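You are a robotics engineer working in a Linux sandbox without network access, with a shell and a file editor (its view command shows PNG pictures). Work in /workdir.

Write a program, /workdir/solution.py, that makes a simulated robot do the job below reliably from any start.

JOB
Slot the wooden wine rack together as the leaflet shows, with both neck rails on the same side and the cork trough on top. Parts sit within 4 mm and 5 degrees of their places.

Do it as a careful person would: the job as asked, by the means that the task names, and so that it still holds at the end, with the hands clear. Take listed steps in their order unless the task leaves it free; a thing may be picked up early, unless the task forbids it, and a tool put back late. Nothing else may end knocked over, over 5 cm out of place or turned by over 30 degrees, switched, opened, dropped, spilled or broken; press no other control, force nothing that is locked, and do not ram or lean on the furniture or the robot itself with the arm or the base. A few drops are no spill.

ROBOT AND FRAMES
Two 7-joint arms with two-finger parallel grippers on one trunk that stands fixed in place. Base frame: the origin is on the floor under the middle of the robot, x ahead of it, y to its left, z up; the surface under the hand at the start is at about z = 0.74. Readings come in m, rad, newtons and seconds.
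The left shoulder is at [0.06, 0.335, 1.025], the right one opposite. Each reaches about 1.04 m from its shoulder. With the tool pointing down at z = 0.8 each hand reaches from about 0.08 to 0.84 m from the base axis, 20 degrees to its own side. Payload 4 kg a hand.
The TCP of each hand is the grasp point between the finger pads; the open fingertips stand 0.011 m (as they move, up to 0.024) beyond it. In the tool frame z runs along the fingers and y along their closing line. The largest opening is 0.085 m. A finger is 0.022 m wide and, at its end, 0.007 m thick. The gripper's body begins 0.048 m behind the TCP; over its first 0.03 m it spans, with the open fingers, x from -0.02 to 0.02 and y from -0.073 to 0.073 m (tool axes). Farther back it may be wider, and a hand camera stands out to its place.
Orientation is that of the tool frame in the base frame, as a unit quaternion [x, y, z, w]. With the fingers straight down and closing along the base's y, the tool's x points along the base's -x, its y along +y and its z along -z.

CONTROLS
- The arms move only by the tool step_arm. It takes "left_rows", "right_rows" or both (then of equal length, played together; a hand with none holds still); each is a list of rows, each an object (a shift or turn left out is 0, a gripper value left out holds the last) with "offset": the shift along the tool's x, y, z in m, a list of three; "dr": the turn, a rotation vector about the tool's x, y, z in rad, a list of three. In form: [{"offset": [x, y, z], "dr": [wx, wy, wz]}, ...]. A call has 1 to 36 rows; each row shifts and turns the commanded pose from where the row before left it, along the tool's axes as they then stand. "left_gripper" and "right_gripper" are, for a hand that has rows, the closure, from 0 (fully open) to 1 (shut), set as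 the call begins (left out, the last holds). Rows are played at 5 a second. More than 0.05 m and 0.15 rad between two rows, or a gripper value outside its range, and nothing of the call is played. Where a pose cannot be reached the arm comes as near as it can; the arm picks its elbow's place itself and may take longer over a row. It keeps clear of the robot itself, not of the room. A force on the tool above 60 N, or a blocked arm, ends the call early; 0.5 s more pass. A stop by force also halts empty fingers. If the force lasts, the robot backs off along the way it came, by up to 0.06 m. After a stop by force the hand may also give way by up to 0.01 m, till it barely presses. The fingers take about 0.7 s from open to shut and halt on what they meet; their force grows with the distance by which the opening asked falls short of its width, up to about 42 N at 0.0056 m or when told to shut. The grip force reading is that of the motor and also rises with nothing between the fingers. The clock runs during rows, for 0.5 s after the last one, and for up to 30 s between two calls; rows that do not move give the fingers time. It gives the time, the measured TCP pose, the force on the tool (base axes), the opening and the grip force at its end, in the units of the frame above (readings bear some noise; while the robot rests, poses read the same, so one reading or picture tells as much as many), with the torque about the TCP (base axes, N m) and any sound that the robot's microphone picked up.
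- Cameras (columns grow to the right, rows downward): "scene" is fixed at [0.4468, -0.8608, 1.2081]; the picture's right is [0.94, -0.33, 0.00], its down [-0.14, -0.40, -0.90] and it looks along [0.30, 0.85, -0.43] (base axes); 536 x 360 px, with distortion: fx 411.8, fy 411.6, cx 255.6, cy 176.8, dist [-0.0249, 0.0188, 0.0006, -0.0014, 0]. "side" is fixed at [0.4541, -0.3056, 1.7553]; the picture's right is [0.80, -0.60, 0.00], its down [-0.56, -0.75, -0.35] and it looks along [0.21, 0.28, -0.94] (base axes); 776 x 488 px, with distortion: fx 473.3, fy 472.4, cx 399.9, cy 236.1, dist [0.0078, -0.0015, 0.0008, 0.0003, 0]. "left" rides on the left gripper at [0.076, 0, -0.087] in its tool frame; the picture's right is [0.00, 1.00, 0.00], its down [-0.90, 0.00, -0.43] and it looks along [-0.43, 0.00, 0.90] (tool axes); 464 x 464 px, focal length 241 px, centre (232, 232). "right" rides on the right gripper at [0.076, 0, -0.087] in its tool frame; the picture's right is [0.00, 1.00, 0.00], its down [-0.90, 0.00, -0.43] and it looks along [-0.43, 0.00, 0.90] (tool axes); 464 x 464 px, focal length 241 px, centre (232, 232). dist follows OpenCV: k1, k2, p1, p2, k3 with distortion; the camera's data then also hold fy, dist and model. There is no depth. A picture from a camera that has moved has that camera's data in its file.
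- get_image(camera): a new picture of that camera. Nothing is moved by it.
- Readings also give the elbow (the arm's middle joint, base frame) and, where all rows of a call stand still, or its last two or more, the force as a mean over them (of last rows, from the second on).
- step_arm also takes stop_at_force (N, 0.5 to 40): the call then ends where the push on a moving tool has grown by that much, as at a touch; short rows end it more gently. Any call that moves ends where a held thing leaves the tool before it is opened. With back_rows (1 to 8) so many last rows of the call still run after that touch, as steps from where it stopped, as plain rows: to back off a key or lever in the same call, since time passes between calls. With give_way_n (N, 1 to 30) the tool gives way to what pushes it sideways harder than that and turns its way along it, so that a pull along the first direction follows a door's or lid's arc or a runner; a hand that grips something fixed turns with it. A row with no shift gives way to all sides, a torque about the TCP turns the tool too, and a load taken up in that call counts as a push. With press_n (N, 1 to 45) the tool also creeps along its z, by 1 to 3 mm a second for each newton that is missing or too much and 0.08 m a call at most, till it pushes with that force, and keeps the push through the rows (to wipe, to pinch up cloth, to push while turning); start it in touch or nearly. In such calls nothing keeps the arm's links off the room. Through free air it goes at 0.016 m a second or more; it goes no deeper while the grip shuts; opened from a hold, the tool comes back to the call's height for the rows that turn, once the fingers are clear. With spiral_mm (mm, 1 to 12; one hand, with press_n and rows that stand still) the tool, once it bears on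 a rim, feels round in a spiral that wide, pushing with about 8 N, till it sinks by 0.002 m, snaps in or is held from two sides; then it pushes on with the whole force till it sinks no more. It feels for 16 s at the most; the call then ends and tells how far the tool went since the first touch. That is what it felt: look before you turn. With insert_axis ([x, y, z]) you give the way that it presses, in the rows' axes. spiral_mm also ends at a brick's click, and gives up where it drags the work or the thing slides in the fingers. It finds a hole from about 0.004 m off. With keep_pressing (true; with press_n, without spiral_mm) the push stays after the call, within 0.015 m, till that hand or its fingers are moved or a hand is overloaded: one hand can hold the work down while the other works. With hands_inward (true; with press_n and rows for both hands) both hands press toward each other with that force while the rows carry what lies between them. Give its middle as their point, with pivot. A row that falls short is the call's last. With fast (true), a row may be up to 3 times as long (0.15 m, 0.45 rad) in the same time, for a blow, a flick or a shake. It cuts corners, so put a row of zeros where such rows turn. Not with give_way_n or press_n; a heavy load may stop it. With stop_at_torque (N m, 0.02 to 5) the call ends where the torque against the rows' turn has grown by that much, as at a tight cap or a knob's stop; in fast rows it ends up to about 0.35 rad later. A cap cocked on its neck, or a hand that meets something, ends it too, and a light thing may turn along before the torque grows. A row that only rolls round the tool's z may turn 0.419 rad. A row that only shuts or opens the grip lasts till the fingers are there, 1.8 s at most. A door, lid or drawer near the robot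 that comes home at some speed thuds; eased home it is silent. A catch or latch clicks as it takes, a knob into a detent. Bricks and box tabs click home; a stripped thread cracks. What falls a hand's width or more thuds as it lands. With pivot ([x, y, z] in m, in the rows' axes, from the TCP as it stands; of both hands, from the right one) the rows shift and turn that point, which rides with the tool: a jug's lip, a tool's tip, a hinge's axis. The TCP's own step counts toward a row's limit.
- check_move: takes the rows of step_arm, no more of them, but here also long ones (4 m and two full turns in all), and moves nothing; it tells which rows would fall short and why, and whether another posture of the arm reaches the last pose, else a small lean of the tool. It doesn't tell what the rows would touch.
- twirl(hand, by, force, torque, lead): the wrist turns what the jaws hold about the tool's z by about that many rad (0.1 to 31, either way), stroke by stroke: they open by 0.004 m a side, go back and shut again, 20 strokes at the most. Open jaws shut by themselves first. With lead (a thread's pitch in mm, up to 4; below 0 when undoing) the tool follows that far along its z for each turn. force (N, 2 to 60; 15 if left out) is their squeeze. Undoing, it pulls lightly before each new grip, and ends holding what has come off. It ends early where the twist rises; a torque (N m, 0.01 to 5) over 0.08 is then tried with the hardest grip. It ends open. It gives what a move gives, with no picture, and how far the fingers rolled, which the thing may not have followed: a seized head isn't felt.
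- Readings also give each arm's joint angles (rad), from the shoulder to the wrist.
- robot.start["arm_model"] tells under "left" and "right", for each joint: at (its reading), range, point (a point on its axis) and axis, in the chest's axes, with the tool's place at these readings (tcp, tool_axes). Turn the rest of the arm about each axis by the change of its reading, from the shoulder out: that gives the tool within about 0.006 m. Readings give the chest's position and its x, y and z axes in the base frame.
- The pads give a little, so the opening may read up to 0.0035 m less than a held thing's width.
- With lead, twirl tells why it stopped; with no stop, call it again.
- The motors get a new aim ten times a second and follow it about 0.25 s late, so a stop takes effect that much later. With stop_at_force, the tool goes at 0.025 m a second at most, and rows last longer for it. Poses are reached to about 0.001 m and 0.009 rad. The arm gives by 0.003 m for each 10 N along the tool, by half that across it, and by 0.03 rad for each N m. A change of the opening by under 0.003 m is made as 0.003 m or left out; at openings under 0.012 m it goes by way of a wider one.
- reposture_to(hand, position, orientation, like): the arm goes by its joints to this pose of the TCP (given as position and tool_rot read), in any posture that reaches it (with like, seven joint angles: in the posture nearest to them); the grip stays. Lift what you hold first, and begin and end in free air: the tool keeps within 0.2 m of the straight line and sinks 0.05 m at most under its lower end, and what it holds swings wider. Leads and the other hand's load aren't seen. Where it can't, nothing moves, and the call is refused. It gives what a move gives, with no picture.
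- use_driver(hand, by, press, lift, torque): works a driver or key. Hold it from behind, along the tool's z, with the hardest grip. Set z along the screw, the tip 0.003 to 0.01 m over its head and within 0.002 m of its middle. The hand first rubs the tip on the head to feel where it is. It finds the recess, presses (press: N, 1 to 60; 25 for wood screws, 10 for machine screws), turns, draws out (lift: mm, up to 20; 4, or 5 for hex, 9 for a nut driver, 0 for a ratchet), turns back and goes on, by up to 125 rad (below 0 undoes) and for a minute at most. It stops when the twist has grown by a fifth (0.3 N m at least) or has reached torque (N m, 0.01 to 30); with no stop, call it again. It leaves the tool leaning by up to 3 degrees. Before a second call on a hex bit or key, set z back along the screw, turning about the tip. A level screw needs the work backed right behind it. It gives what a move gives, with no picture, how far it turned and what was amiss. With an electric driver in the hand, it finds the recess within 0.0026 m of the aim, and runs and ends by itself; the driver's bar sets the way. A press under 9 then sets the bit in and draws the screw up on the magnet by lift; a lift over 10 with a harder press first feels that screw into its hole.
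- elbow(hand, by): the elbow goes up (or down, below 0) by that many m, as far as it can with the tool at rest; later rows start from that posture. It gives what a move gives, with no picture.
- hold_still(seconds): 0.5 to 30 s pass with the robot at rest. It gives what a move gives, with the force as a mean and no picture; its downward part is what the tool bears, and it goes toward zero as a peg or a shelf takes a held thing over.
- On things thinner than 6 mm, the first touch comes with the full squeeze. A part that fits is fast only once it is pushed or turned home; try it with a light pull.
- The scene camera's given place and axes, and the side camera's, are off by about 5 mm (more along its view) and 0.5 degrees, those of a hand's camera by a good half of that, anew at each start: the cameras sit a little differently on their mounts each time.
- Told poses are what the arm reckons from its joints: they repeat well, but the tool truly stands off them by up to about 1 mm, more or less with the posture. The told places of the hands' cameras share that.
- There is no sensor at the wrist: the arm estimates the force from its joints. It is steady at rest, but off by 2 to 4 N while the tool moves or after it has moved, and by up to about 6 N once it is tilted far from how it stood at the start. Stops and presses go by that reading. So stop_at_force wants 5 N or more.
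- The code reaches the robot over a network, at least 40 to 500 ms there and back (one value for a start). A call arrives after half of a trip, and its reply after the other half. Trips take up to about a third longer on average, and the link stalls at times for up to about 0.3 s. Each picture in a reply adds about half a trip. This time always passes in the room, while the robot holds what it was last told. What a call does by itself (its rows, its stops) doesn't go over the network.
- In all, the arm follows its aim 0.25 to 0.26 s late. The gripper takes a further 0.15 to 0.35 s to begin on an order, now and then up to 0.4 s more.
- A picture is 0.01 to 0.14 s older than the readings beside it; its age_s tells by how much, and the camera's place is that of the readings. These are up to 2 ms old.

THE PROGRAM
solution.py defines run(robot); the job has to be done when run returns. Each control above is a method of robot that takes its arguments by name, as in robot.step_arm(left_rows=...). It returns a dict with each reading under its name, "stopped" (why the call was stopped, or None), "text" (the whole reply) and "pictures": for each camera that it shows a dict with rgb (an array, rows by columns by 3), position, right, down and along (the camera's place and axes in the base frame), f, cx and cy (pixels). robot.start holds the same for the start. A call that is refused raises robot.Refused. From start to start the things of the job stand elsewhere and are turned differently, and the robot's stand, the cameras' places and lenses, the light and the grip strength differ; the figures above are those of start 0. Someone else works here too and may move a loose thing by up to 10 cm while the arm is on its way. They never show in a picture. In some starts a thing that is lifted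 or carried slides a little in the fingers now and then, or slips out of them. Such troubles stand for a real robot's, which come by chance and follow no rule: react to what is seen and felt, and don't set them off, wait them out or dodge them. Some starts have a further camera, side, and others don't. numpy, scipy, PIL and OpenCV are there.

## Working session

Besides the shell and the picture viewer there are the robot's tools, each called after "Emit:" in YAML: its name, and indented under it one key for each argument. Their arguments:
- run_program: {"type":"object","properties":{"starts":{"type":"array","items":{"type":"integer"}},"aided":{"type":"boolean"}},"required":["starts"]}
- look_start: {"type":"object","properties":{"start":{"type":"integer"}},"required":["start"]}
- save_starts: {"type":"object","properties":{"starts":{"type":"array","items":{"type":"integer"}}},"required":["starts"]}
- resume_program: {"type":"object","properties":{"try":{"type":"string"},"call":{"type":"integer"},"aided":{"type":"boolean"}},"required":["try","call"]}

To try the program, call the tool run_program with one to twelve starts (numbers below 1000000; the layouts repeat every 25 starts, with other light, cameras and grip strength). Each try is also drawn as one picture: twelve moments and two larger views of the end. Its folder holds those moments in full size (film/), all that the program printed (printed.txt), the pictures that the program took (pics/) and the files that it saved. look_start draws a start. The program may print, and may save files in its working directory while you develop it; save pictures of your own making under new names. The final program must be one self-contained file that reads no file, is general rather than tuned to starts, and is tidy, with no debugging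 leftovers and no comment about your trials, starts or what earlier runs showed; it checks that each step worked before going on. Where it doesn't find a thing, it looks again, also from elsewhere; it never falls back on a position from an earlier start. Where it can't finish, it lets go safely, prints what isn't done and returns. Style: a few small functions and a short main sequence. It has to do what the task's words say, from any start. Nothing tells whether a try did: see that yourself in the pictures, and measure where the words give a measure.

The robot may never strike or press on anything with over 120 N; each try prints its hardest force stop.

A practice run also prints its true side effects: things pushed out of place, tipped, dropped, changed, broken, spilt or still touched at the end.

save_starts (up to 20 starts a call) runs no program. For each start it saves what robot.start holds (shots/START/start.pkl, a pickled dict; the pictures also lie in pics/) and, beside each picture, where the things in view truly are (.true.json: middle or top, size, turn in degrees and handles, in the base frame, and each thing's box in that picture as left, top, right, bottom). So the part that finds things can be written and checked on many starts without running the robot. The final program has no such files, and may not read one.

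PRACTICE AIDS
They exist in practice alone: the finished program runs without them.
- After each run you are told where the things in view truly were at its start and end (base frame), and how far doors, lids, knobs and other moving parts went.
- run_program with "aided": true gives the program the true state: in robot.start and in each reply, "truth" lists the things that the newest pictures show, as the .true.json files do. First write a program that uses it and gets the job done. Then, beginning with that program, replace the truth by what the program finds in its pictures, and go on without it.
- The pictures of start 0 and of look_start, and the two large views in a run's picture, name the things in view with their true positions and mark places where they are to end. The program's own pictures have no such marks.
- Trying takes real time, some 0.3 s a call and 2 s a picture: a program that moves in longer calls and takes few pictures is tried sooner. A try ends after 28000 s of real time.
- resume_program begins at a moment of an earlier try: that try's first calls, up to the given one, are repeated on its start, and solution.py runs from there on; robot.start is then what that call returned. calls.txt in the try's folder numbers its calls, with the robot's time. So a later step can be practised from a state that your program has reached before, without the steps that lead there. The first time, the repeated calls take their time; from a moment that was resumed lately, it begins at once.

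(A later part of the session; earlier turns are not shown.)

View /tmp/a.png

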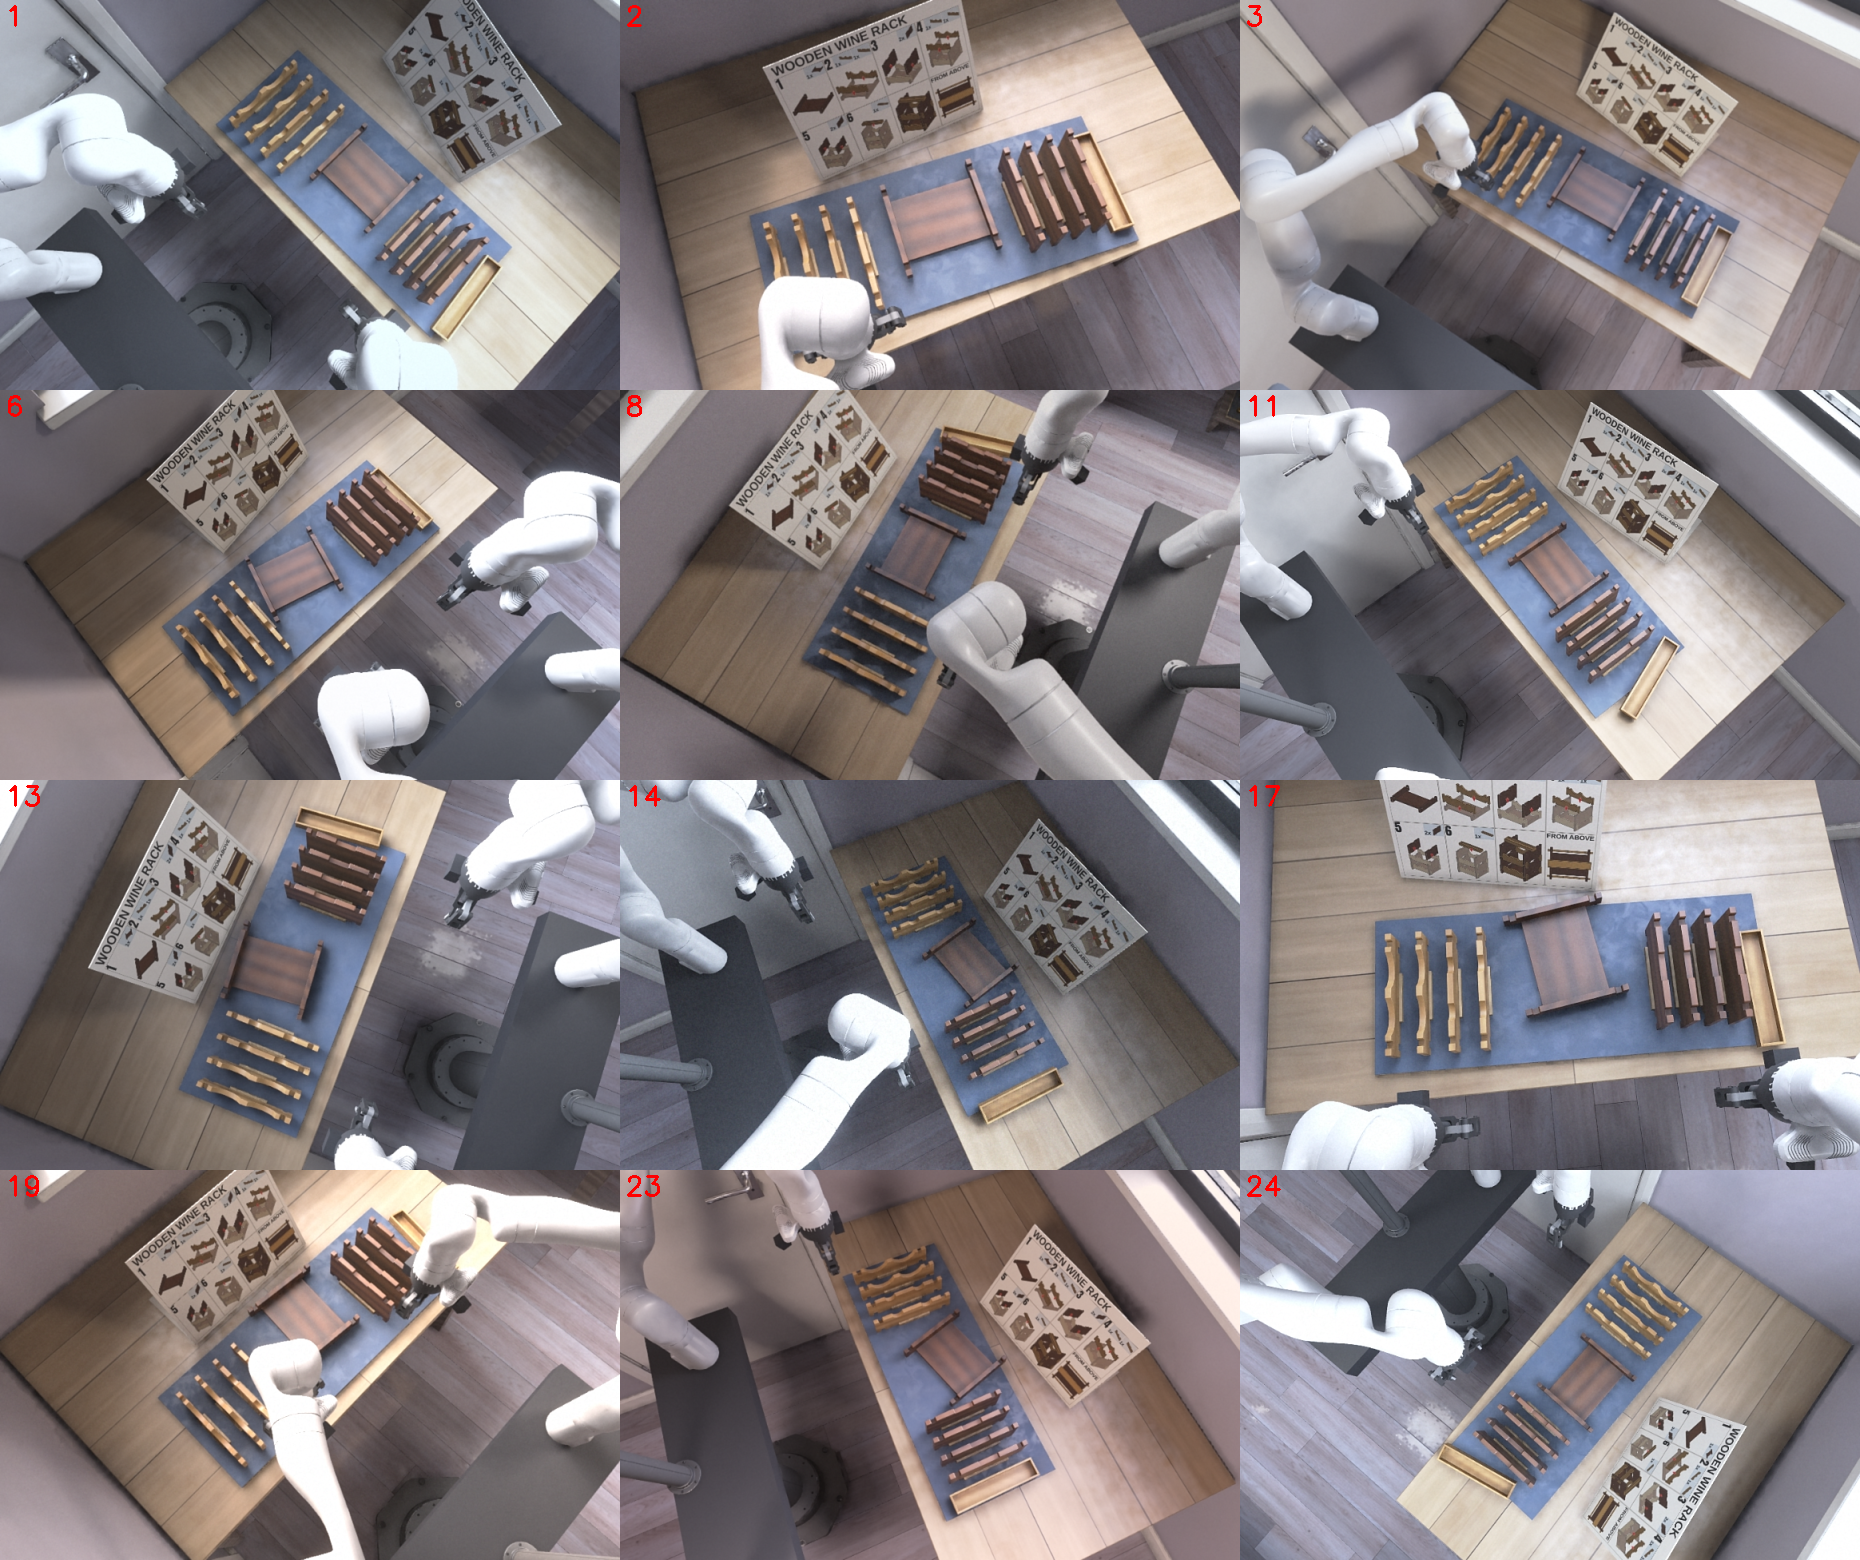

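```bash
mkdir -p /workdir/dev; cd /workdir; cat > solution.py <<'EOF'
import numpy as np, pickle, time
from scipy.spatial.transform import Rotation as Rot

def pose(r, h):
    return np.array(r[h+'_position']), Rot.from_quat(r[h+'_tool_rot']).as_matrix()

def rows_to(p0, R0, p1, R1):
    rv = Rot.from_matrix(R0.T @ R1).as_rotvec()
    n = int(max(1, np.ceil(np.linalg.norm(p1-p0)/0.04), np.ceil(np.linalg.norm(rv)/0.13)))
    out = []
    for i in range(n):
        R = R0 @ Rot.from_rotvec(rv*i/n).as_matrix()
        out.append({'offset': (R.T @ (p1-p0)/n).tolist(), 'dr': (rv/n).tolist()})
    return out

def tool(yaw, tilt):
    y, t = np.radians(yaw), np.radians(tilt)
    d = np.array([np.cos(y), np.sin(y), 0]); up = np.array([0, 0, 1.])
    z = np.sin(t)*d - np.cos(t)*up; x = np.cos(t)*d + np.sin(t)*up
    return np.column_stack([x, np.cross(z, x), z])

def run(robot):
    S = {'r': robot.start}; log = []
    def go(h, p, R, **kw):
        p = np.array(p, float)
        rows = rows_to(*pose(S['r'], h), p, R)
        t = time.time()
        r = robot.step_arm(**{h+'_rows': rows}, **kw); S['r'] = r
        q, Q = pose(r, h)
        print(h, len(rows), 'err', np.round((q-p)*1e3, 1), np.round(Rot.from_matrix(R.T@Q).as_rotvec(), 4), r['stopped'], r[h+'_joint angles'], r[h+'_elbow'], r['time'], list(r['pictures']), round(time.time()-t, 2))
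        return r
    def snap(h):
        t = time.time()
        r = robot.get_image(camera=h)
        log.append((h, r, S['r']))
        if len(log) == 1: print(r.keys(), r['text'], time.time()-t)
    r = robot.step_arm(left_rows=[{'dr': [0, 0, -np.pi/8]}]*8, right_rows=[{'dr': [0, 0, np.pi/8]}]*8); S['r'] = r
    print(r['text'], r.keys())
    go('left', [0.62, 0.2, 1.10], tool(0, 25)); snap('left')
    go('right', [0.62, -0.28, 1.10], tool(0, 25)); snap('right')
    go('right', [0.72, -0.1, 1.0], tool(10, 70)); snap('right')
    go('right', [0.82, -0.15, 0.92], tool(5, 75)); snap('right')
    go('right', [0.82, -0.0, 0.92], tool(10, 75)); snap('right')
    go('right', [0.72, -0.05, 0.90], tool(10, 30)); snap('right')
    go('right', [0.65, -0.13, 0.88], tool(0, 25)); snap('right')
    go('right', [0.66, -0.03, 0.88], tool(60, 50)); snap('right')
    go('right', [0.66, -0.1, 1.0], tool(30, 40))
    go('right', [0.68, -0.35, 1.0], tool(30, 30)); snap('right')
    go('right', [0.68, -0.47, 0.9], tool(80, 50)); snap('right')
    go('right', [0.68, -0.47, 0.82], tool(85, 70)); snap('right')
    go('right', [0.62, -0.43, 0.86], tool(20, 25)); snap('right')
    go('right', [0.55, -0.35, 1.1], tool(0, 25))
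    go('left', [0.66, 0.25, 0.9], tool(0, 25)); snap('left')
    go('left', [0.68, 0.25, 0.9], tool(-45, 40)); snap('left')
    go('left', [0.68, 0.0, 0.9], tool(-70, 60)); snap('left')
    go('left', [0.68, -0.05, 0.83], tool(-75, 65)); snap('left')
    go('left', [0.6, 0.1, 1.05], tool(-30, 30), left_gripper=0.6); snap('left')
    r = robot.step_arm(left_rows=[{}]*4, left_gripper=0.86); S['r'] = r; print(r['text']); snap('left')
    print(robot.check_move(left_rows=[{'offset': [0.3, 0, 0.3]}])['text'])
    pickle.dump(log, open('log.pkl', 'wb'))
EOF
```

```text
(no output)
```

Emit:
run_program:
  starts: [0]
  aided: true

```text
start 0: the program ran to its end; ended at 56 s after 40 calls; force stops 0; side effects: none; picture: runs/003_start0/film.png
truly, at the start (base frame, m): rack plinth middle [0.718, -0.031, 0.766], turned -92.0 degrees; neck rail middle [0.693, 0.145, 0.779], turned -2.0 degrees; belly rail middle [0.696, 0.265, 0.779], turned -2.0 degrees; rack side middle [0.684, -0.2, 0.805], turned -2.0 degrees; rack side middle [0.683, -0.248, 0.805], turned -2.0 degrees; neck rail middle [0.694, 0.205, 0.779], turned -2.0 degrees; belly rail middle [0.698, 0.325, 0.779], turned -2.0 degrees; rack side middle [0.681, -0.296, 0.805], turned -2.0 degrees; rack side middle [0.68, -0.344, 0.805], turned -2.0 degrees; cork trough middle [0.679, -0.401, 0.761], turned -2.0 degrees; door lever middle [0.339, 0.572, 1.021], turned to -0.0 degrees (shut 0.0, open 40.0); blue work board middle [0.698, -0.03, 0.752], turned -92.0 degrees
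truly, at the end (base frame, m): rack plinth middle [0.718, -0.031, 0.766], turned -92.0 degrees; neck rail middle [0.693, 0.145, 0.779], turned -2.0 degrees; belly rail middle [0.696, 0.265, 0.779], turned -2.0 degrees; rack side middle [0.684, -0.2, 0.805], turned -2.0 degrees; rack side middle [0.683, -0.248, 0.805], turned -2.0 degrees; neck rail middle [0.694, 0.205, 0.779], turned -2.0 degrees; belly rail middle [0.698, 0.325, 0.779], turned -2.0 degrees; rack side middle [0.681, -0.296, 0.805], turned -2.0 degrees; rack side middle [0.68, -0.344, 0.805], turned -2.0 degrees; cork trough middle [0.679, -0.401, 0.761], turned -2.0 degrees; blue work board middle [0.698, -0.03, 0.752], turned -92.0 degrees
truly, parts that move: door lever turns from 0 (shut) to 40 (open) degrees: -0 at the start, -0 to -0 on the way, -0 at the end
ht 7 err [0.4 0.4 0.7] [-0.0027 -0.0013 -0.0047] None [-0.045, 0.513, 0.243, 1.466, -0.628, 0.869, 1.103] [0.2681, -0.3449, 1.39] 26.4 [] 1.91
right 8 err [ 0.2 -0.1  1.1] [ 0.002   0.0019 -0.0002] None [-0.613, 1.18, -0.131, 0.677, -0.681, 1.649, 2.012] [0.375, -0.558, 1.1861] 29.0 [] 1.9
right 3 err [-2.5  1.  -0.3] [-0.0098 -0.0009  0.0025] None [-0.621, 1.682, 0.44, 0.04, -1.539, 2.012, 1.927] [0.3959, -0.5779, 0.9753] 33.1 [] 2.92
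right 11 err [ 1.3 -1.1  0.1] [-0.0001 -0.0023 -0.0031] None [0.204, 0.745, 0.838, 1.778, -1.229, 0.878, 1.623] [0.3441, -0.279, 1.331] 36.9 [] 2.74
right 7 err [ 0.3 -0.9  0. ] [ 0.0039 -0.0007  0.0009] None [1.051, 0.342, 1.511, 1.674, -0.578, 1.08, 0.572] [0.1432, -0.2082, 1.419] 39.2 [] 1.96
left 6 err [ 0.3 -1.8  1.3] [ 0.0009 -0.0031 -0.0039] None [0.808, 0.799, 1.093, 1.688, -1.059, 0.784, 0.665] [0.2769, 0.1151, 1.314] 41.9 [] 2.12
left 7 err [-0.3  1.  -1.3] [0.0049 0.0045 0.0035] None [0.065, 0.67, 0.302, 1.703, -1.278, 0.759, 1.897] [0.3229, 0.319, 1.353] 44.9 [] 2.41
left 7 err [-1.2 -0.9  0.2] [ 0.0005 -0.0023 -0.0051] None [0.161, 0.883, 0.021, 1.536, -1.552, 0.876, 2.269] [0.3821, 0.2832, 1.2919] 47.3 [] 1.67
left 3 err [0.9 1.8 1.2] [-0.0059  0.0049 -0.0029] None [0.161, 1.105, -0.052, 1.408, -1.623, 0.932, 2.436] [0.432, 0.276, 1.214] 49.6 [] 2.17
left 8 err [-1.3 -1.8 -1.1] [0.0012 0.0033 0.0069] None [1.089, 0.478, 1.101, 1.613, -0.803, 0.909, 0.771] [0.1599, 0.1579, 1.396] 53.3 [] 2.48
time: 55.7
left_position: [0.5986, 0.0981, 1.049]
left_tool_rot: [0.933, -0.249, 0.252, 0.065]
left_wrist_force: [0.1, 2.8, 0.3]
left_mean force: [0.13, 2.89, 0.41]
left_wrist_torque: [-0.42, 0.05, -0.22]
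left_opening: 0.0115
left_finger_force: 0.1
left_joint angles: [1.093, 0.478, 1.105, 1.613, -0.801, 0.908, 0.764]
left_elbow: [0.159, 0.1582, 1.3961]
right_position: [0.5506, -0.3511, 1.0998]
right_tool_rot: [0.977, 0.0, 0.215, -0.002]
right_wrist_force: [1.3, 0.7, 0.5]
right_mean force: [1.32, 0.73, 0.52]
right_wrist_torque: [-0.03, 0.31, -0.04]
right_opening: 0.0853
right_finger_force: 0.1
right_joint angles: [1.045, 0.342, 1.508, 1.67, -0.579, 1.084, 0.572]
right_elbow: [0.1441, -0.208, 1.4188]
left joints allow a turn about the tool's z of: [3.665, -4.014]
chest position: [0.0, 0.0001, 1.0248]
chest axes: [[1.0, 0.0, 0.0], [0.0, 1.0, 0.0], [0.0, 0.0, 1.0]]
left hand would fall short: row 1 (row 1: joint 4 at its end (1 is at the shoulder); short by 0.141 m and 0.0 rad; no clear posture reaches the last pose from here)
```

```bash
cd /workdir; ls runs/003_start0 runs/003_start0/pics | head -70; head -c 2500 runs/003_start0/printed.txt; head -5 runs/003_start0/calls.txt | cut -c1-300; python3 -c "
import cv2,numpy as np,pickle
L=pickle.load(open('runs/003_start0/log.pkl','rb'))
ims=[]
for i,(h,r,s) in enumerate(L):
    a=r['pictures'][h]['rgb'][:,:,::-1].copy(); cv2.putText(a,str(i),(5,25),0,0.9,(0,0,255),2); ims.append(a)
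print(len(ims))
while len(ims)%4: ims.append(ims[0]*0)
cv2.imwrite('/tmp/a.png',np.vstack([np.hstack(ims[i:i+4]) for i in range(0,16,4)]))
"
```

```text
runs/003_start0:
calls.txt
film
film.png
log.pkl
pics
printed.txt
solution.py

runs/003_start0/pics:
000_left.json
000_left.png
000_right.json
000_right.png
000_scene.json
000_scene.png
000_side.json
000_side.png
003_left.json
003_left.png
006_right.json
006_right.png
009_right.json
009_right.png
011_right.json
011_right.png
013_right.json
013_right.png
016_right.json
016_right.png
018_right.json
018_right.png
020_right.json
020_right.png
024_right.json
024_right.png
026_right.json
026_right.png
029_right.json
029_right.png
031_right.json
031_right.png
035_left.json
035_left.png
038_left.json
038_left.png
040_left.json
040_left.png
042_left.json
042_left.png
045_left.json
045_left.png
047_left.json
047_left.png
time: 3.4
left_position: [0.4927, 0.23, 1.0492]
left_tool_rot: [1.0, 0.001, 0.002, 0.001]
left_wrist_force: [1.7, 1.7, -0.1]
left_wrist_torque: [-0.24, 0.2, -0.18]
left_opening: 0.0853
left_finger_force: 0.1
left_joint angles: [1.019, 0.583, 1.367, 1.478, -0.571, 1.534, 0.328]
left_elbow: [0.1931, 0.1339, 1.3729]
right_position: [0.4751, -0.2641, 1.0183]
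right_tool_rot: [1.0, -0.002, 0.0, -0.002]
right_wrist_force: [-2.8, 1.2, 2.5]
right_wrist_torque: [-0.1, -0.42, -0.03]
right_opening: 0.0853
right_finger_force: 0.1
right_joint angles: [0.948, 0.469, 1.199, 1.627, -0.449, 1.358, 0.311]
right_elbow: [0.182, -0.1772, 1.3971]
left joints allow a turn about the tool's z of: [3.142, -3.84]
right joints allow a turn about the tool's z of: [4.014, -3.142]
chest position: [0.0, 0.0001, 1.0248]
chest axes: [[1.0, 0.0, 0.0], [0.0, 1.0, 0.0], [0.0, 0.0, 1.0]] dict_keys(['stopped', 'text', 'time', 'left_position', 'left_tool_rot', 'left_wrist_force', 'left_wrist_torque', 'left_opening', 'left_finger_force', 'left_joint angles', 'left_elbow', 'right_position', 'right_tool_rot', 'right_wrist_force', 'right_wrist_torque', 'right_opening', 'right_finger_force', 'right_joint angles', 'right_elbow', "left joints allow a turn about the tool's z of", "right joints allow a turn about the tool's z of", 'chest position', 'chest axes', 'truth', 'pictures'])
left 4 err [ 0.6 -0.4 -0.4] [ 0.0011 -0.007   0.0043] None [1.068, 0.604, 1.408, 1.395, -0.714, 1.211, 0.293] [0.1872, 0.121, 1.3669] 4.9 [] 1.21
dict_keys(['stopped', 'text', 'taken', 'truth', 'pictures']) taken 0.6610846519470215
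right 5 err [0.2 0.6 0.2] [-0.0039 -0.0007 -0.0009] None [0.874, 0.452, 1.192, 1.452, -0.555, 1.103, 0.339] [0.189, -0.1908, 1.401] 6.8 [] 1.51
right 7 err [0.  0.2 0.8] [0.0027 0.0014 0.0029] None [0.25, 0.637, -0.278, 1.941, -0.508, -0.742, 0.443] [0.302, -0.274, 1.3641] 10.7 [] 2.92
right 4 err [ 0.2 -1.6 -0.8] [-0.0049  0.0035 -0.0023] None [0.176, 0.953, -0.223, 1.71, -0.339, -0.887, 0.346] [0.3981, -0.275, 1.27] 12.6 [] 1.46
right 4 err [-0.4  0.6  0.1] [-0.0001 -0.0031  0.0004] None [0.407, 1.018, -0.229, 1.494, -0.555, -0.799, 0.511] [0.3899, -0.1941, 1.2468] 14.3 [] 1.44
right 7 err [-0.1 -1.   0.2] [ 0.004   0.0025 -0.0048] None [0.904, 0.908, 0.895, 1.347, -0.887, 0.712, 0.325] [0.273, -0.0718, 1.2799] 17.6 [] 2.66
right 3 err [-0.5  0.7  0.5] [-0.0009  0.0012  0.0039] None [0.963, 0.822, 0.962, 1.621, -0.876, 0.675, 0.284] [0.2437, -0.078, 1.307] 19.1 [] 1.28
right 9 err [ 0.1  0.4 -0.11 3.4 s step_arm
2 4.9 s step_arm
3 5.0 s get_image
4 6.8 s step_arm
5 7.0 s get_image
18
```

View /tmp/a.png

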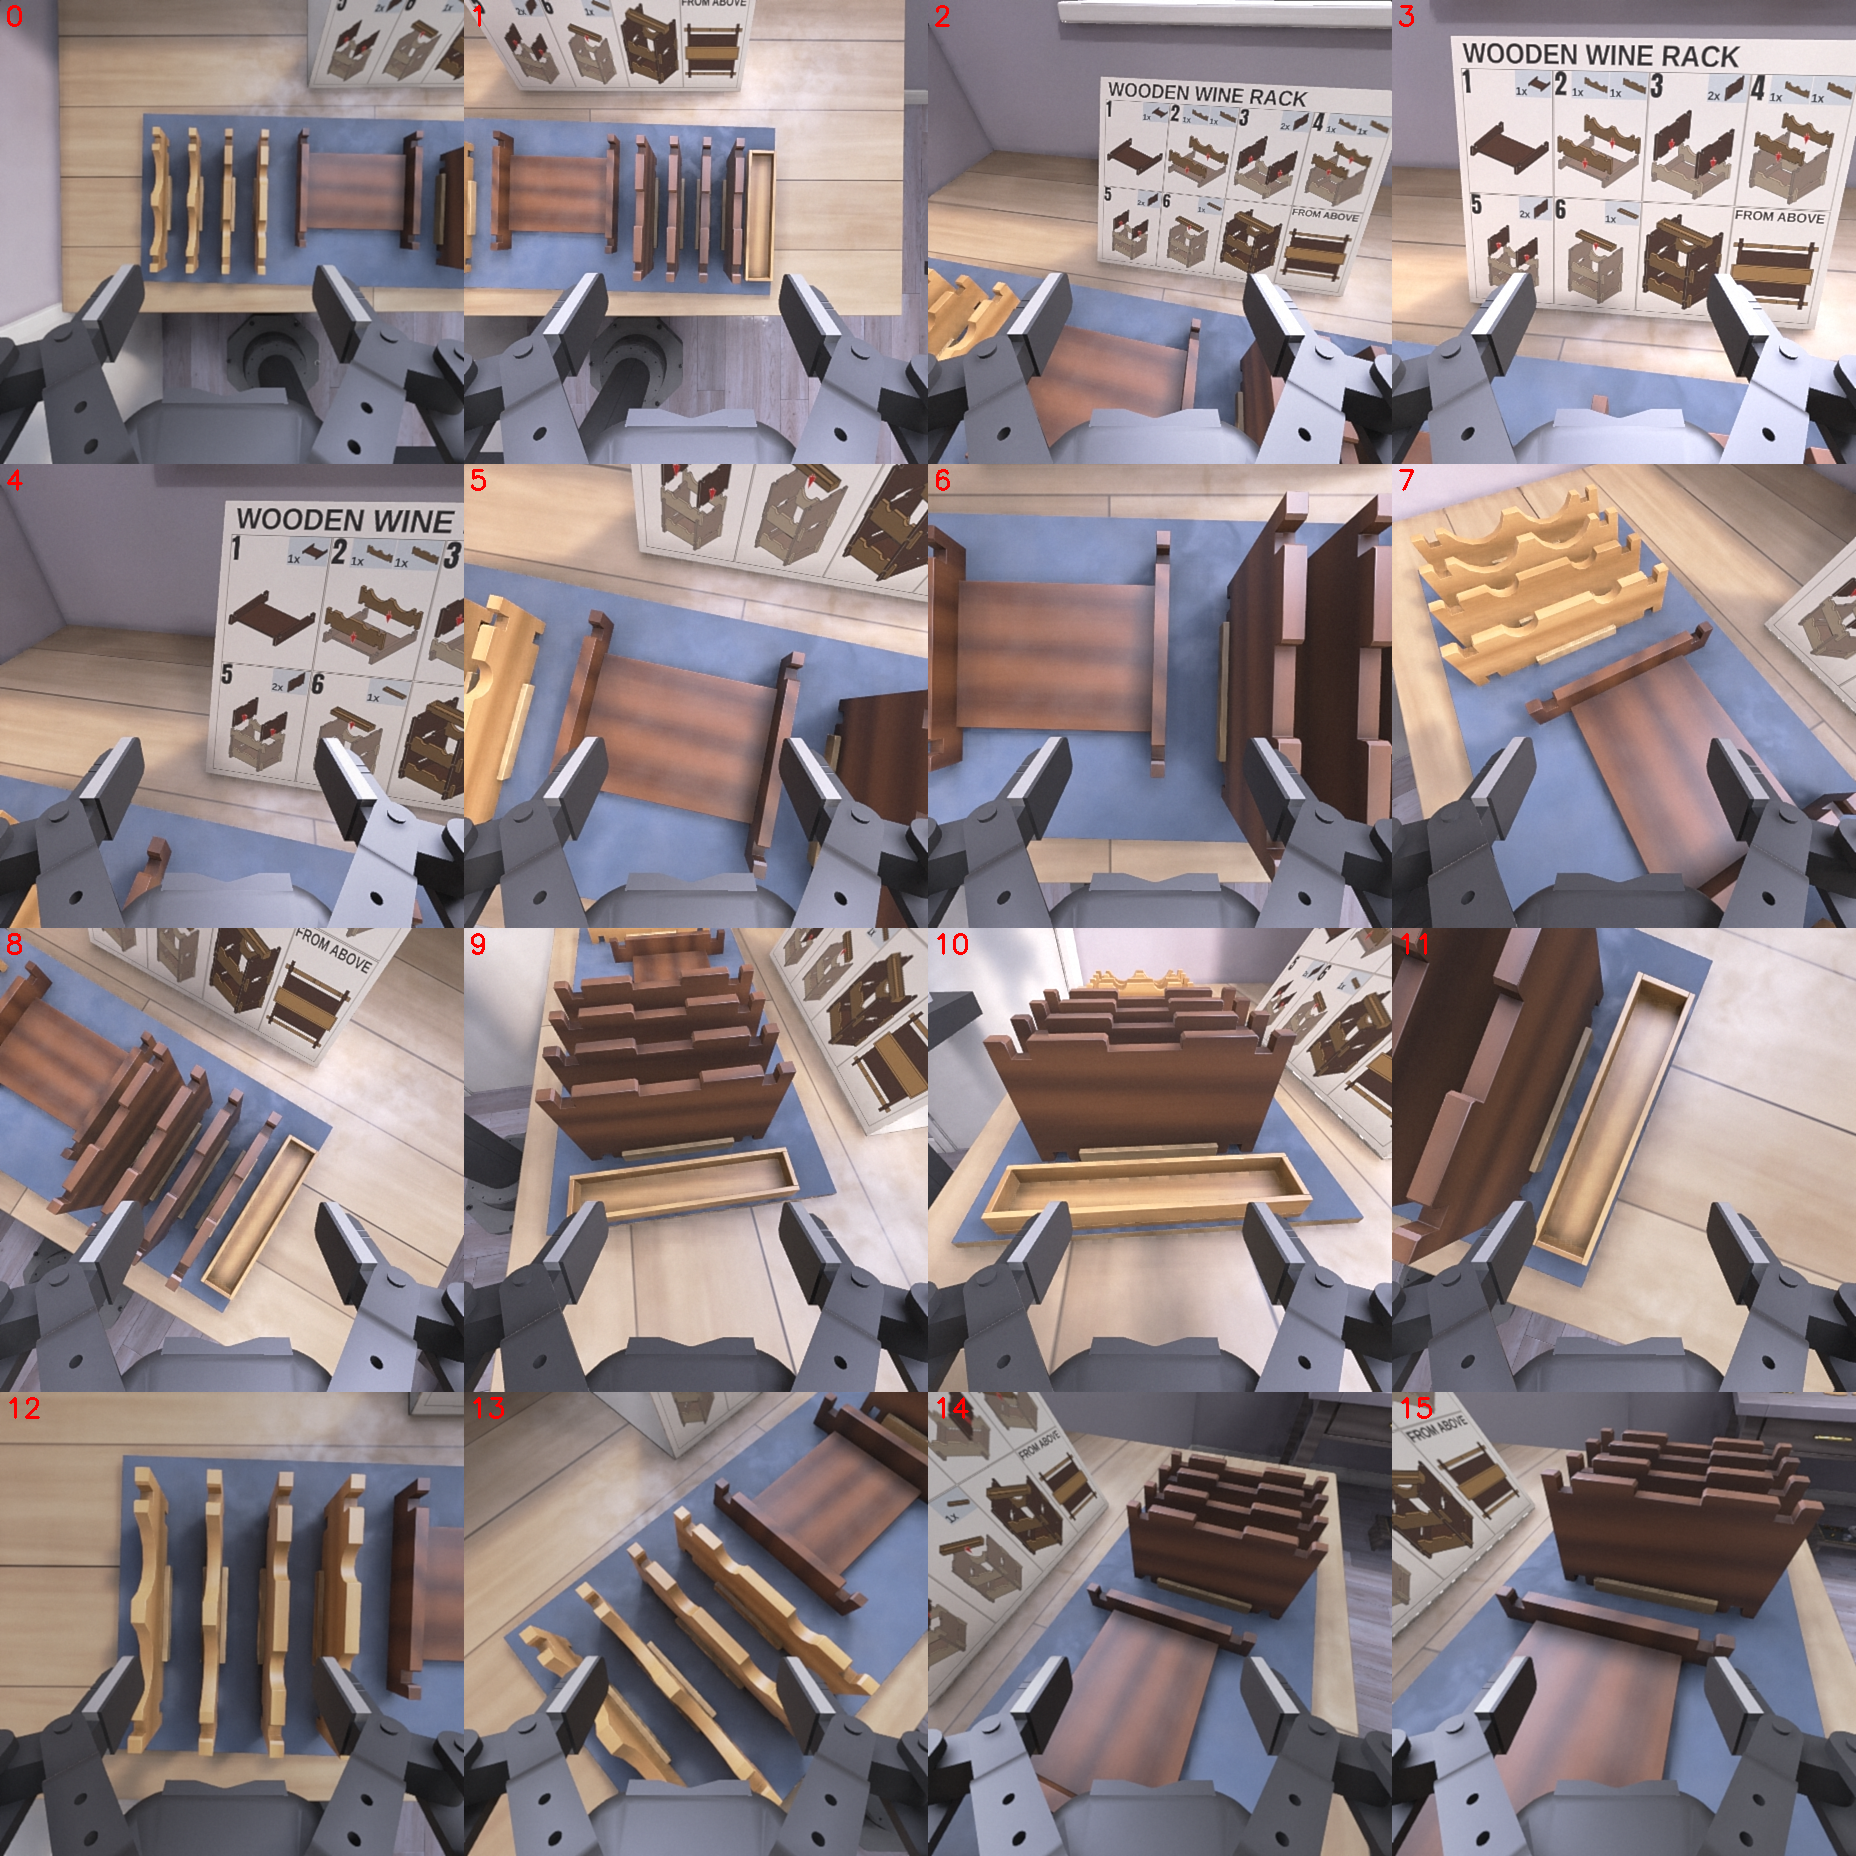

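```bash
cd /workdir; cat > dev/rect.py <<'EOF'
import cv2,numpy as np,pickle
L=pickle.load(open('runs/003_start0/log.pkl','rb'))
def pic(i): return L[i][1]['pictures'][L[i][0]]
def rect(i,c,ex,ey,w,h,s=6000):
    p=pic(i); u=(np.arange(int(w*s))-w*s/2)/s; v=-(np.arange(int(h*s))-h*s/2)/s
    P=np.array(c)+u[None,:,None]*np.array(ex)+v[:,None,None]*np.array(ey)-p['position']
    z=P@p['along']; X=p['cx']+p['f']*(P@p['right'])/z-0.5; Y=p['cy']+p['f']*(P@p['down'])/z-0.5
    im=cv2.remap(p['rgb'][:,:,::-1].copy(),X.astype('f4'),Y.astype('f4'),cv2.INTER_CUBIC)
    im=(255*(im/255.)**0.75).astype('u1')
    for k in range(-13,14):
        x=int(w*s/2+k*0.01*s); cv2.line(im,(x,0),(x,12),(0,255,0),1); cv2.line(im,(x,im.shape[0]-12),(x,im.shape[0]),(0,255,0),1); cv2.putText(im,str(k*10),(x+1,22),0,0.4,(0,255,255),1)
        y=int(h*s/2-k*0.01*s); cv2.line(im,(0,y),(12,y),(0,255,0),1); cv2.putText(im,str(k*10),(14,y+4),0,0.4,(0,255,255),1)
    return im
if __name__=='__main__':
    a=np.radians(-2); ex=np.array([np.cos(a),np.sin(a),0]); ey=np.array([-ex[1],ex[0],0]); ez=np.array([0,0,1.])
    ims=[rect(10,np.array([0.68,-0.344,0.805])-0.006*ey,ex,ez,0.27,0.13),
         rect(7,np.array([0.693,0.145,0.779])-0.006*ey,ex,ez,0.27,0.08),
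         rect(7,np.array([0.698,0.325,0.779])-0.006*ey,ex,ez,0.27,0.08),
         rect(15,np.array([0.718,-0.031,0.766])-0.094*ey,ex,ez,0.27,0.05)]
    cv2.imwrite('/tmp/a.png',np.vstack(ims))
    cv2.imwrite('/tmp/b.png',cv2.resize(pic(3)['rgb'][30:330,50:464,::-1],None,fx=3,fy=3,interpolation=cv2.INTER_CUBIC))
EOF
python3 dev/rect.py
```

```text
(no output)
```

View /tmp/a.png

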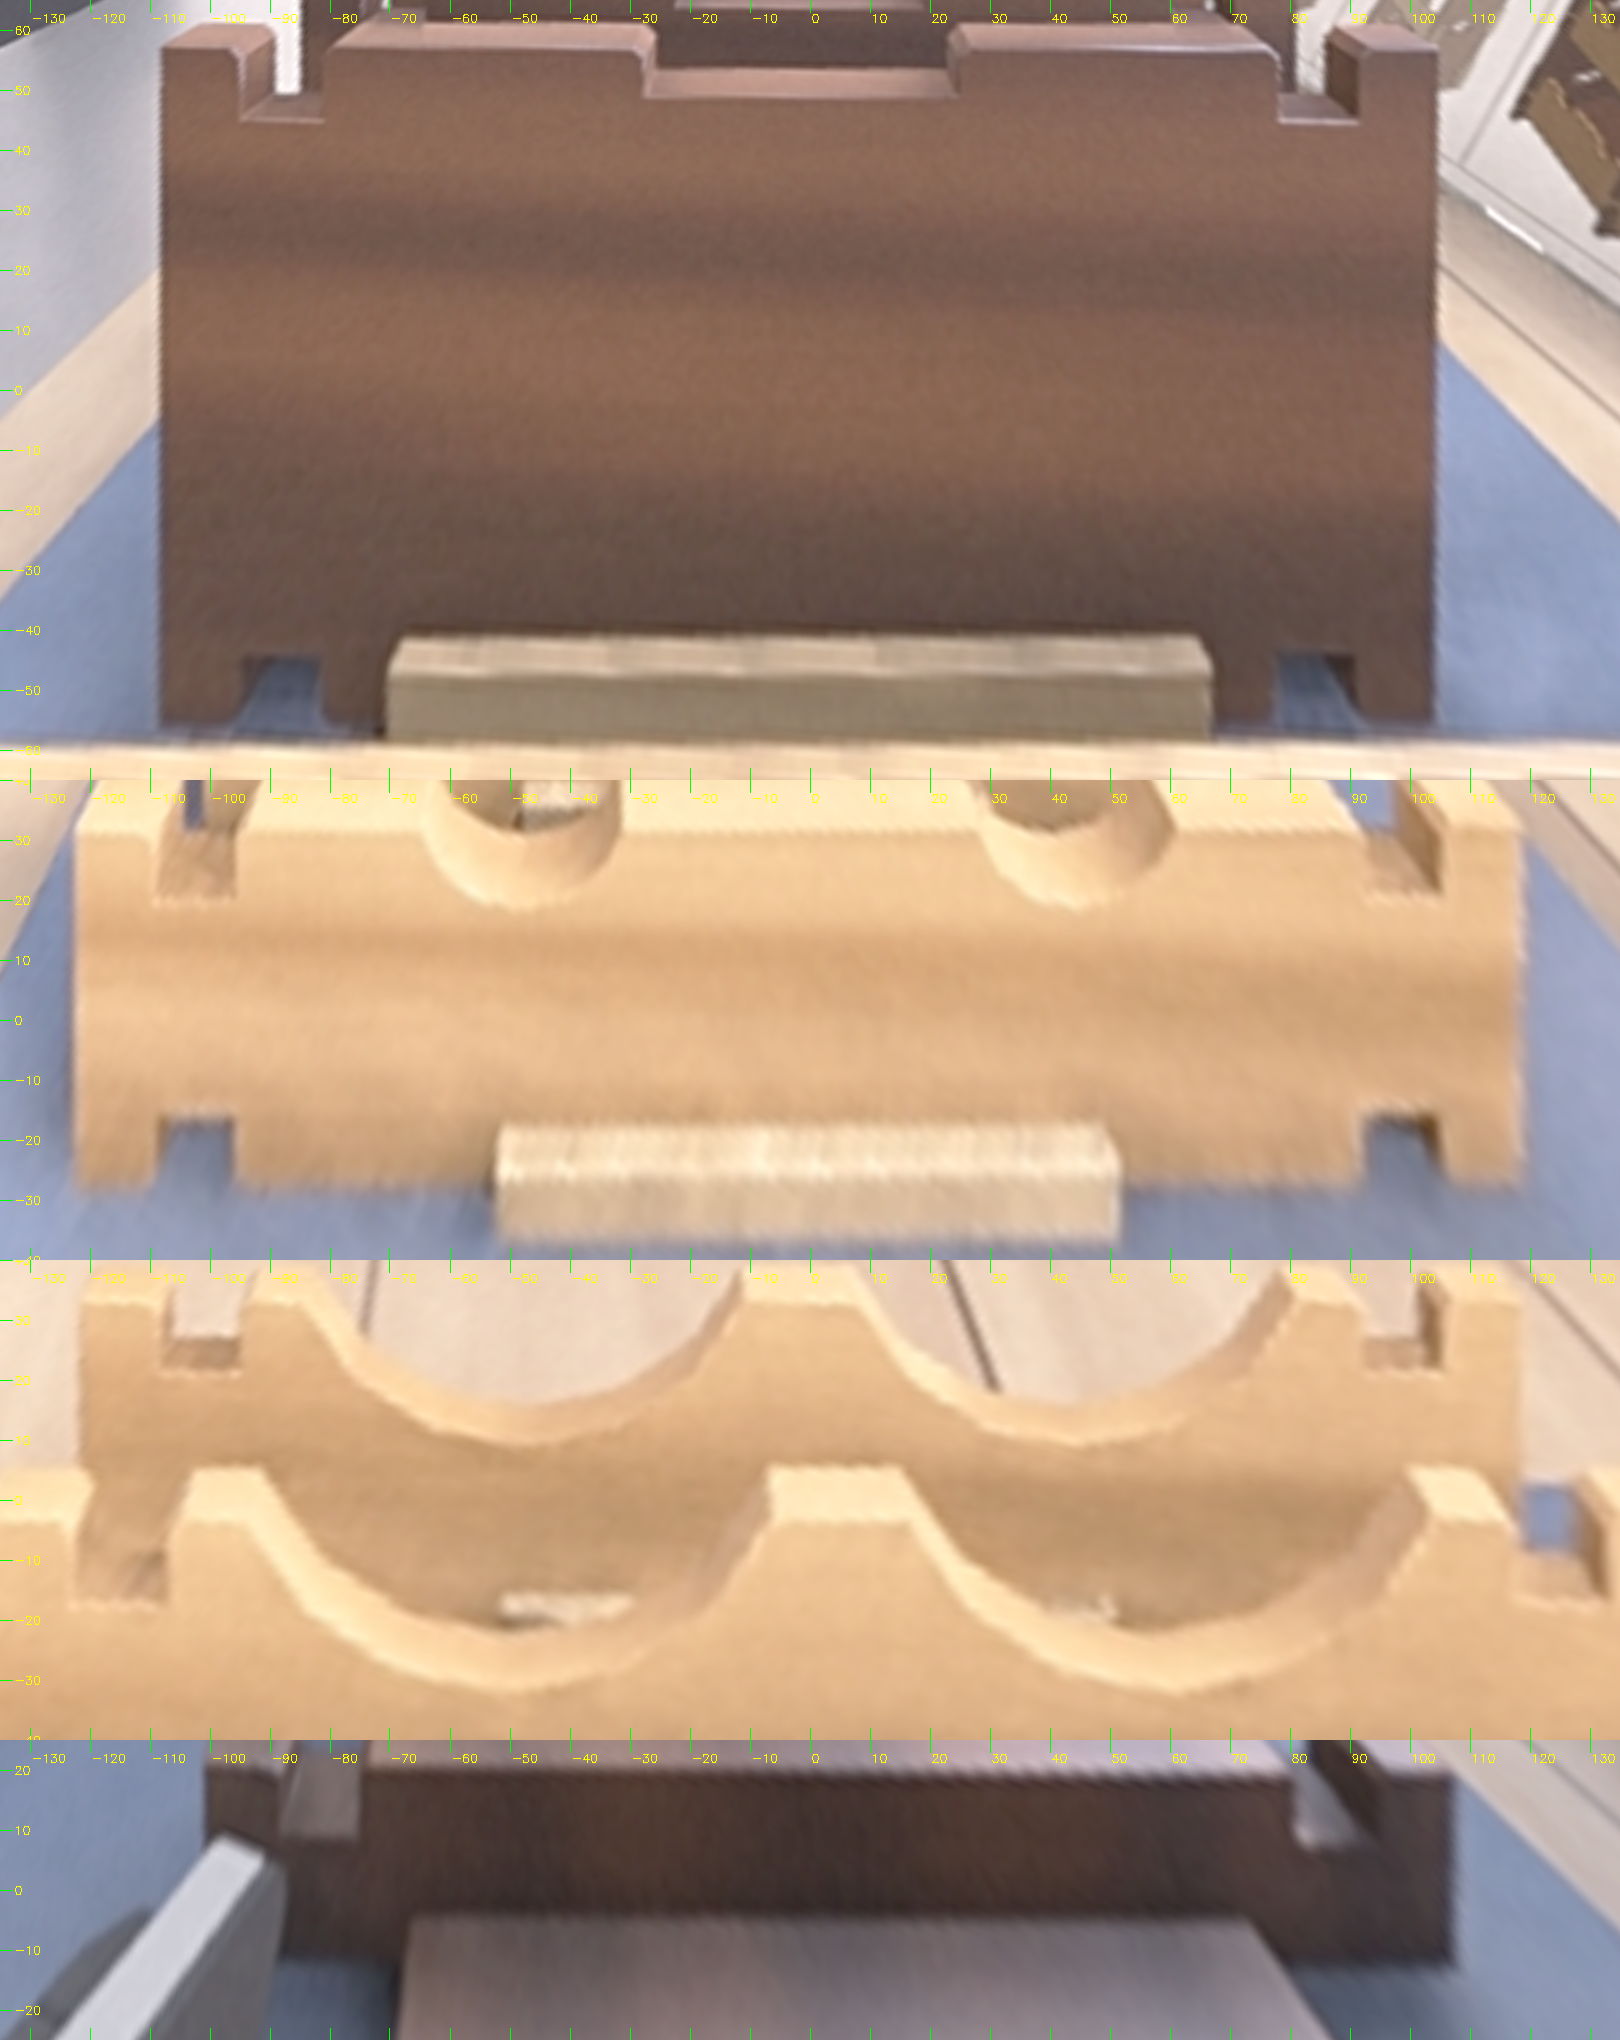

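View /tmp/b.png

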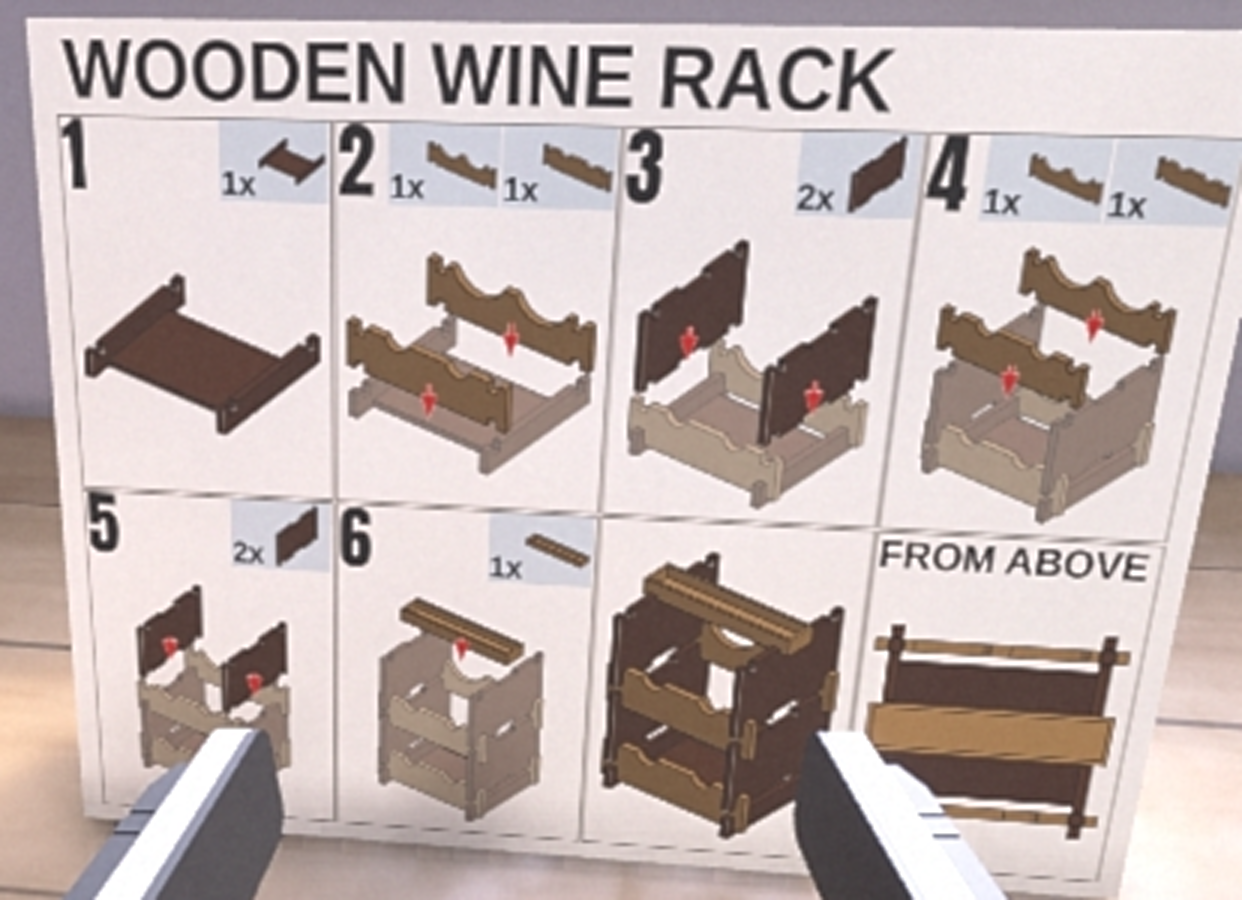

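```bash
cd /workdir; cat > solution.py <<'EOF'
import numpy as np, pickle, time
from scipy.spatial.transform import Rotation as Rot

def pose(r, h):
    return np.array(r[h+'_position']), Rot.from_quat(r[h+'_tool_rot']).as_matrix()

def rows_to(p0, R0, p1, R1, n):
    rv = Rot.from_matrix(R0.T @ R1).as_rotvec()
    out = []
    for i in range(n):
        R = R0 @ Rot.from_rotvec(rv*i/n).as_matrix()
        out.append({'offset': (R.T @ (p1-p0)/n).tolist(), 'dr': (rv/n).tolist()})
    return out

def tool(yaw, tilt):
    y, t = np.radians(yaw), np.radians(tilt)
    d = np.array([np.cos(y), np.sin(y), 0]); up = np.array([0, 0, 1.])
    z = np.sin(t)*d - np.cos(t)*up; x = np.cos(t)*d + np.sin(t)*up
    return np.column_stack([x, np.cross(z, x), z])

def run(robot):
    S = {'r': robot.start}; log = []
    def go(goals, step=0.04, **kw):
        n = 1
        for h, (p, R) in goals.items():
            p0, R0 = pose(S['r'], h)
            n = int(max(n, np.ceil(np.linalg.norm(p-p0)/step), np.ceil(Rot.from_matrix(R0.T@R).magnitude()/(step*3.3))))
        r = robot.step_arm(**{h+'_rows': rows_to(*pose(S['r'], h), np.array(p), R, n) for h, (p, R) in goals.items()}, **kw); S['r'] = r
        for h, (p, R) in goals.items(): rep(h, p, R)
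    def rep(h, p, R):
        r = S['r']; q, Q = pose(r, h)
        print(h, 'err', np.round((q-p)*1e3, 1), np.round(Rot.from_matrix(Q@R.T).as_rotvec()*1e3, 0), r['stopped'], r[h+'_wrist_force'], r[h+'_opening'], r[h+'_finger_force'], r['time'])
    def snap(h):
        r = robot.get_image(camera=h)
        log.append((h, r, S['r']))
    S['r'] = robot.step_arm(left_rows=[{'dr': [0, 0, -np.pi/8]}]*8, right_rows=[{'dr': [0, 0, np.pi/8]}]*8)
    for l, r in [(([0.60, 0.15, 1.10], tool(0, 25)), ([0.60, -0.30, 1.10], tool(0, 25))),
                 (([0.66, 0.14, 0.94], tool(-60, 45)), ([0.66, -0.36, 0.97], tool(-45, 25))),
                 (([0.66, 0.22, 0.94], tool(35, 15)), ([0.66, -0.26, 0.97], tool(60, 45))),
                 (([0.62, 0.18, 0.92], tool(-10, 45)), ([0.60, -0.22, 0.96], tool(10, 45)))]:
        go({'left': l, 'right': r}); snap('left'); snap('right')
    pl = [t for t in log[1][1]['truth'] if t['name'] == 'rack plinth'][0]
    print(pl)
    if abs(pl['centre'][0]-0.718) < 1e-3 and pl['yaw'] == -92:
        go({'left': ([0.5, 0.3, 1.05], tool(-30, 40))}, right_gripper=None) if 0 else go({'left': ([0.5, 0.3, 1.05], tool(-30, 40))})
        p = np.array([0.716, 0.069, 0.85]); R = tool(-2, 35)
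        go({'right': (p+[0, 0, 0.08], R)}, right_gripper=0.65)
        go({'right': (p, R)})
        S['r'] = robot.hold_still(seconds=1); rep('right', p, R)
        for i in range(3): go({'right': (p, R)})
        for i in range(6):
            p = p+[0.0003, 0.0003, 0]; go({'right': (p, R)})
        p = pose(S['r'], 'right')[0]; R = pose(S['r'], 'right')[1]
        for i in range(6):
            S['r'] = robot.step_arm(right_rows=[{'offset': [0, 0.0003, 0]}]); rep('right', p, R)
        for i in range(4):
            S['r'] = robot.step_arm(right_rows=[{'dr': [0, 0, 0.002]}]); rep('right', p, R)
        p = np.array([0.716, 0.069, 0.78]); R = tool(-2, 35)
        go({'right': (p, R)}, step=0.01); snap('right')
        S['r'] = robot.step_arm(right_rows=[{}], right_gripper=1.0); rep('right', p, R); snap('right')
        go({'right': (p+[0, 0, 0.006], R)}, step=0.003); snap('right')
        c = np.array([0.66, -0.028, 0.786]); a = np.radians(40)
        R = tool(40, 35); p = c+0.1*np.array([-np.sin(a), np.cos(a), 0])
        go({'right': (p, R)}, step=0.01); snap('right')
        go({'right': (p-[0, 0, 0.008], R)}, step=0.002, stop_at_force=8); print(S['r']['text'])
        S['r'] = robot.step_arm(right_rows=[{}], right_gripper=0.65); rep('right', p, R)
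        go({'right': (p+[0, 0, 0.15], R)}); snap('right')
    pickle.dump(log, open('log.pkl', 'wb'))
EOF
```

```text
(no output)
```

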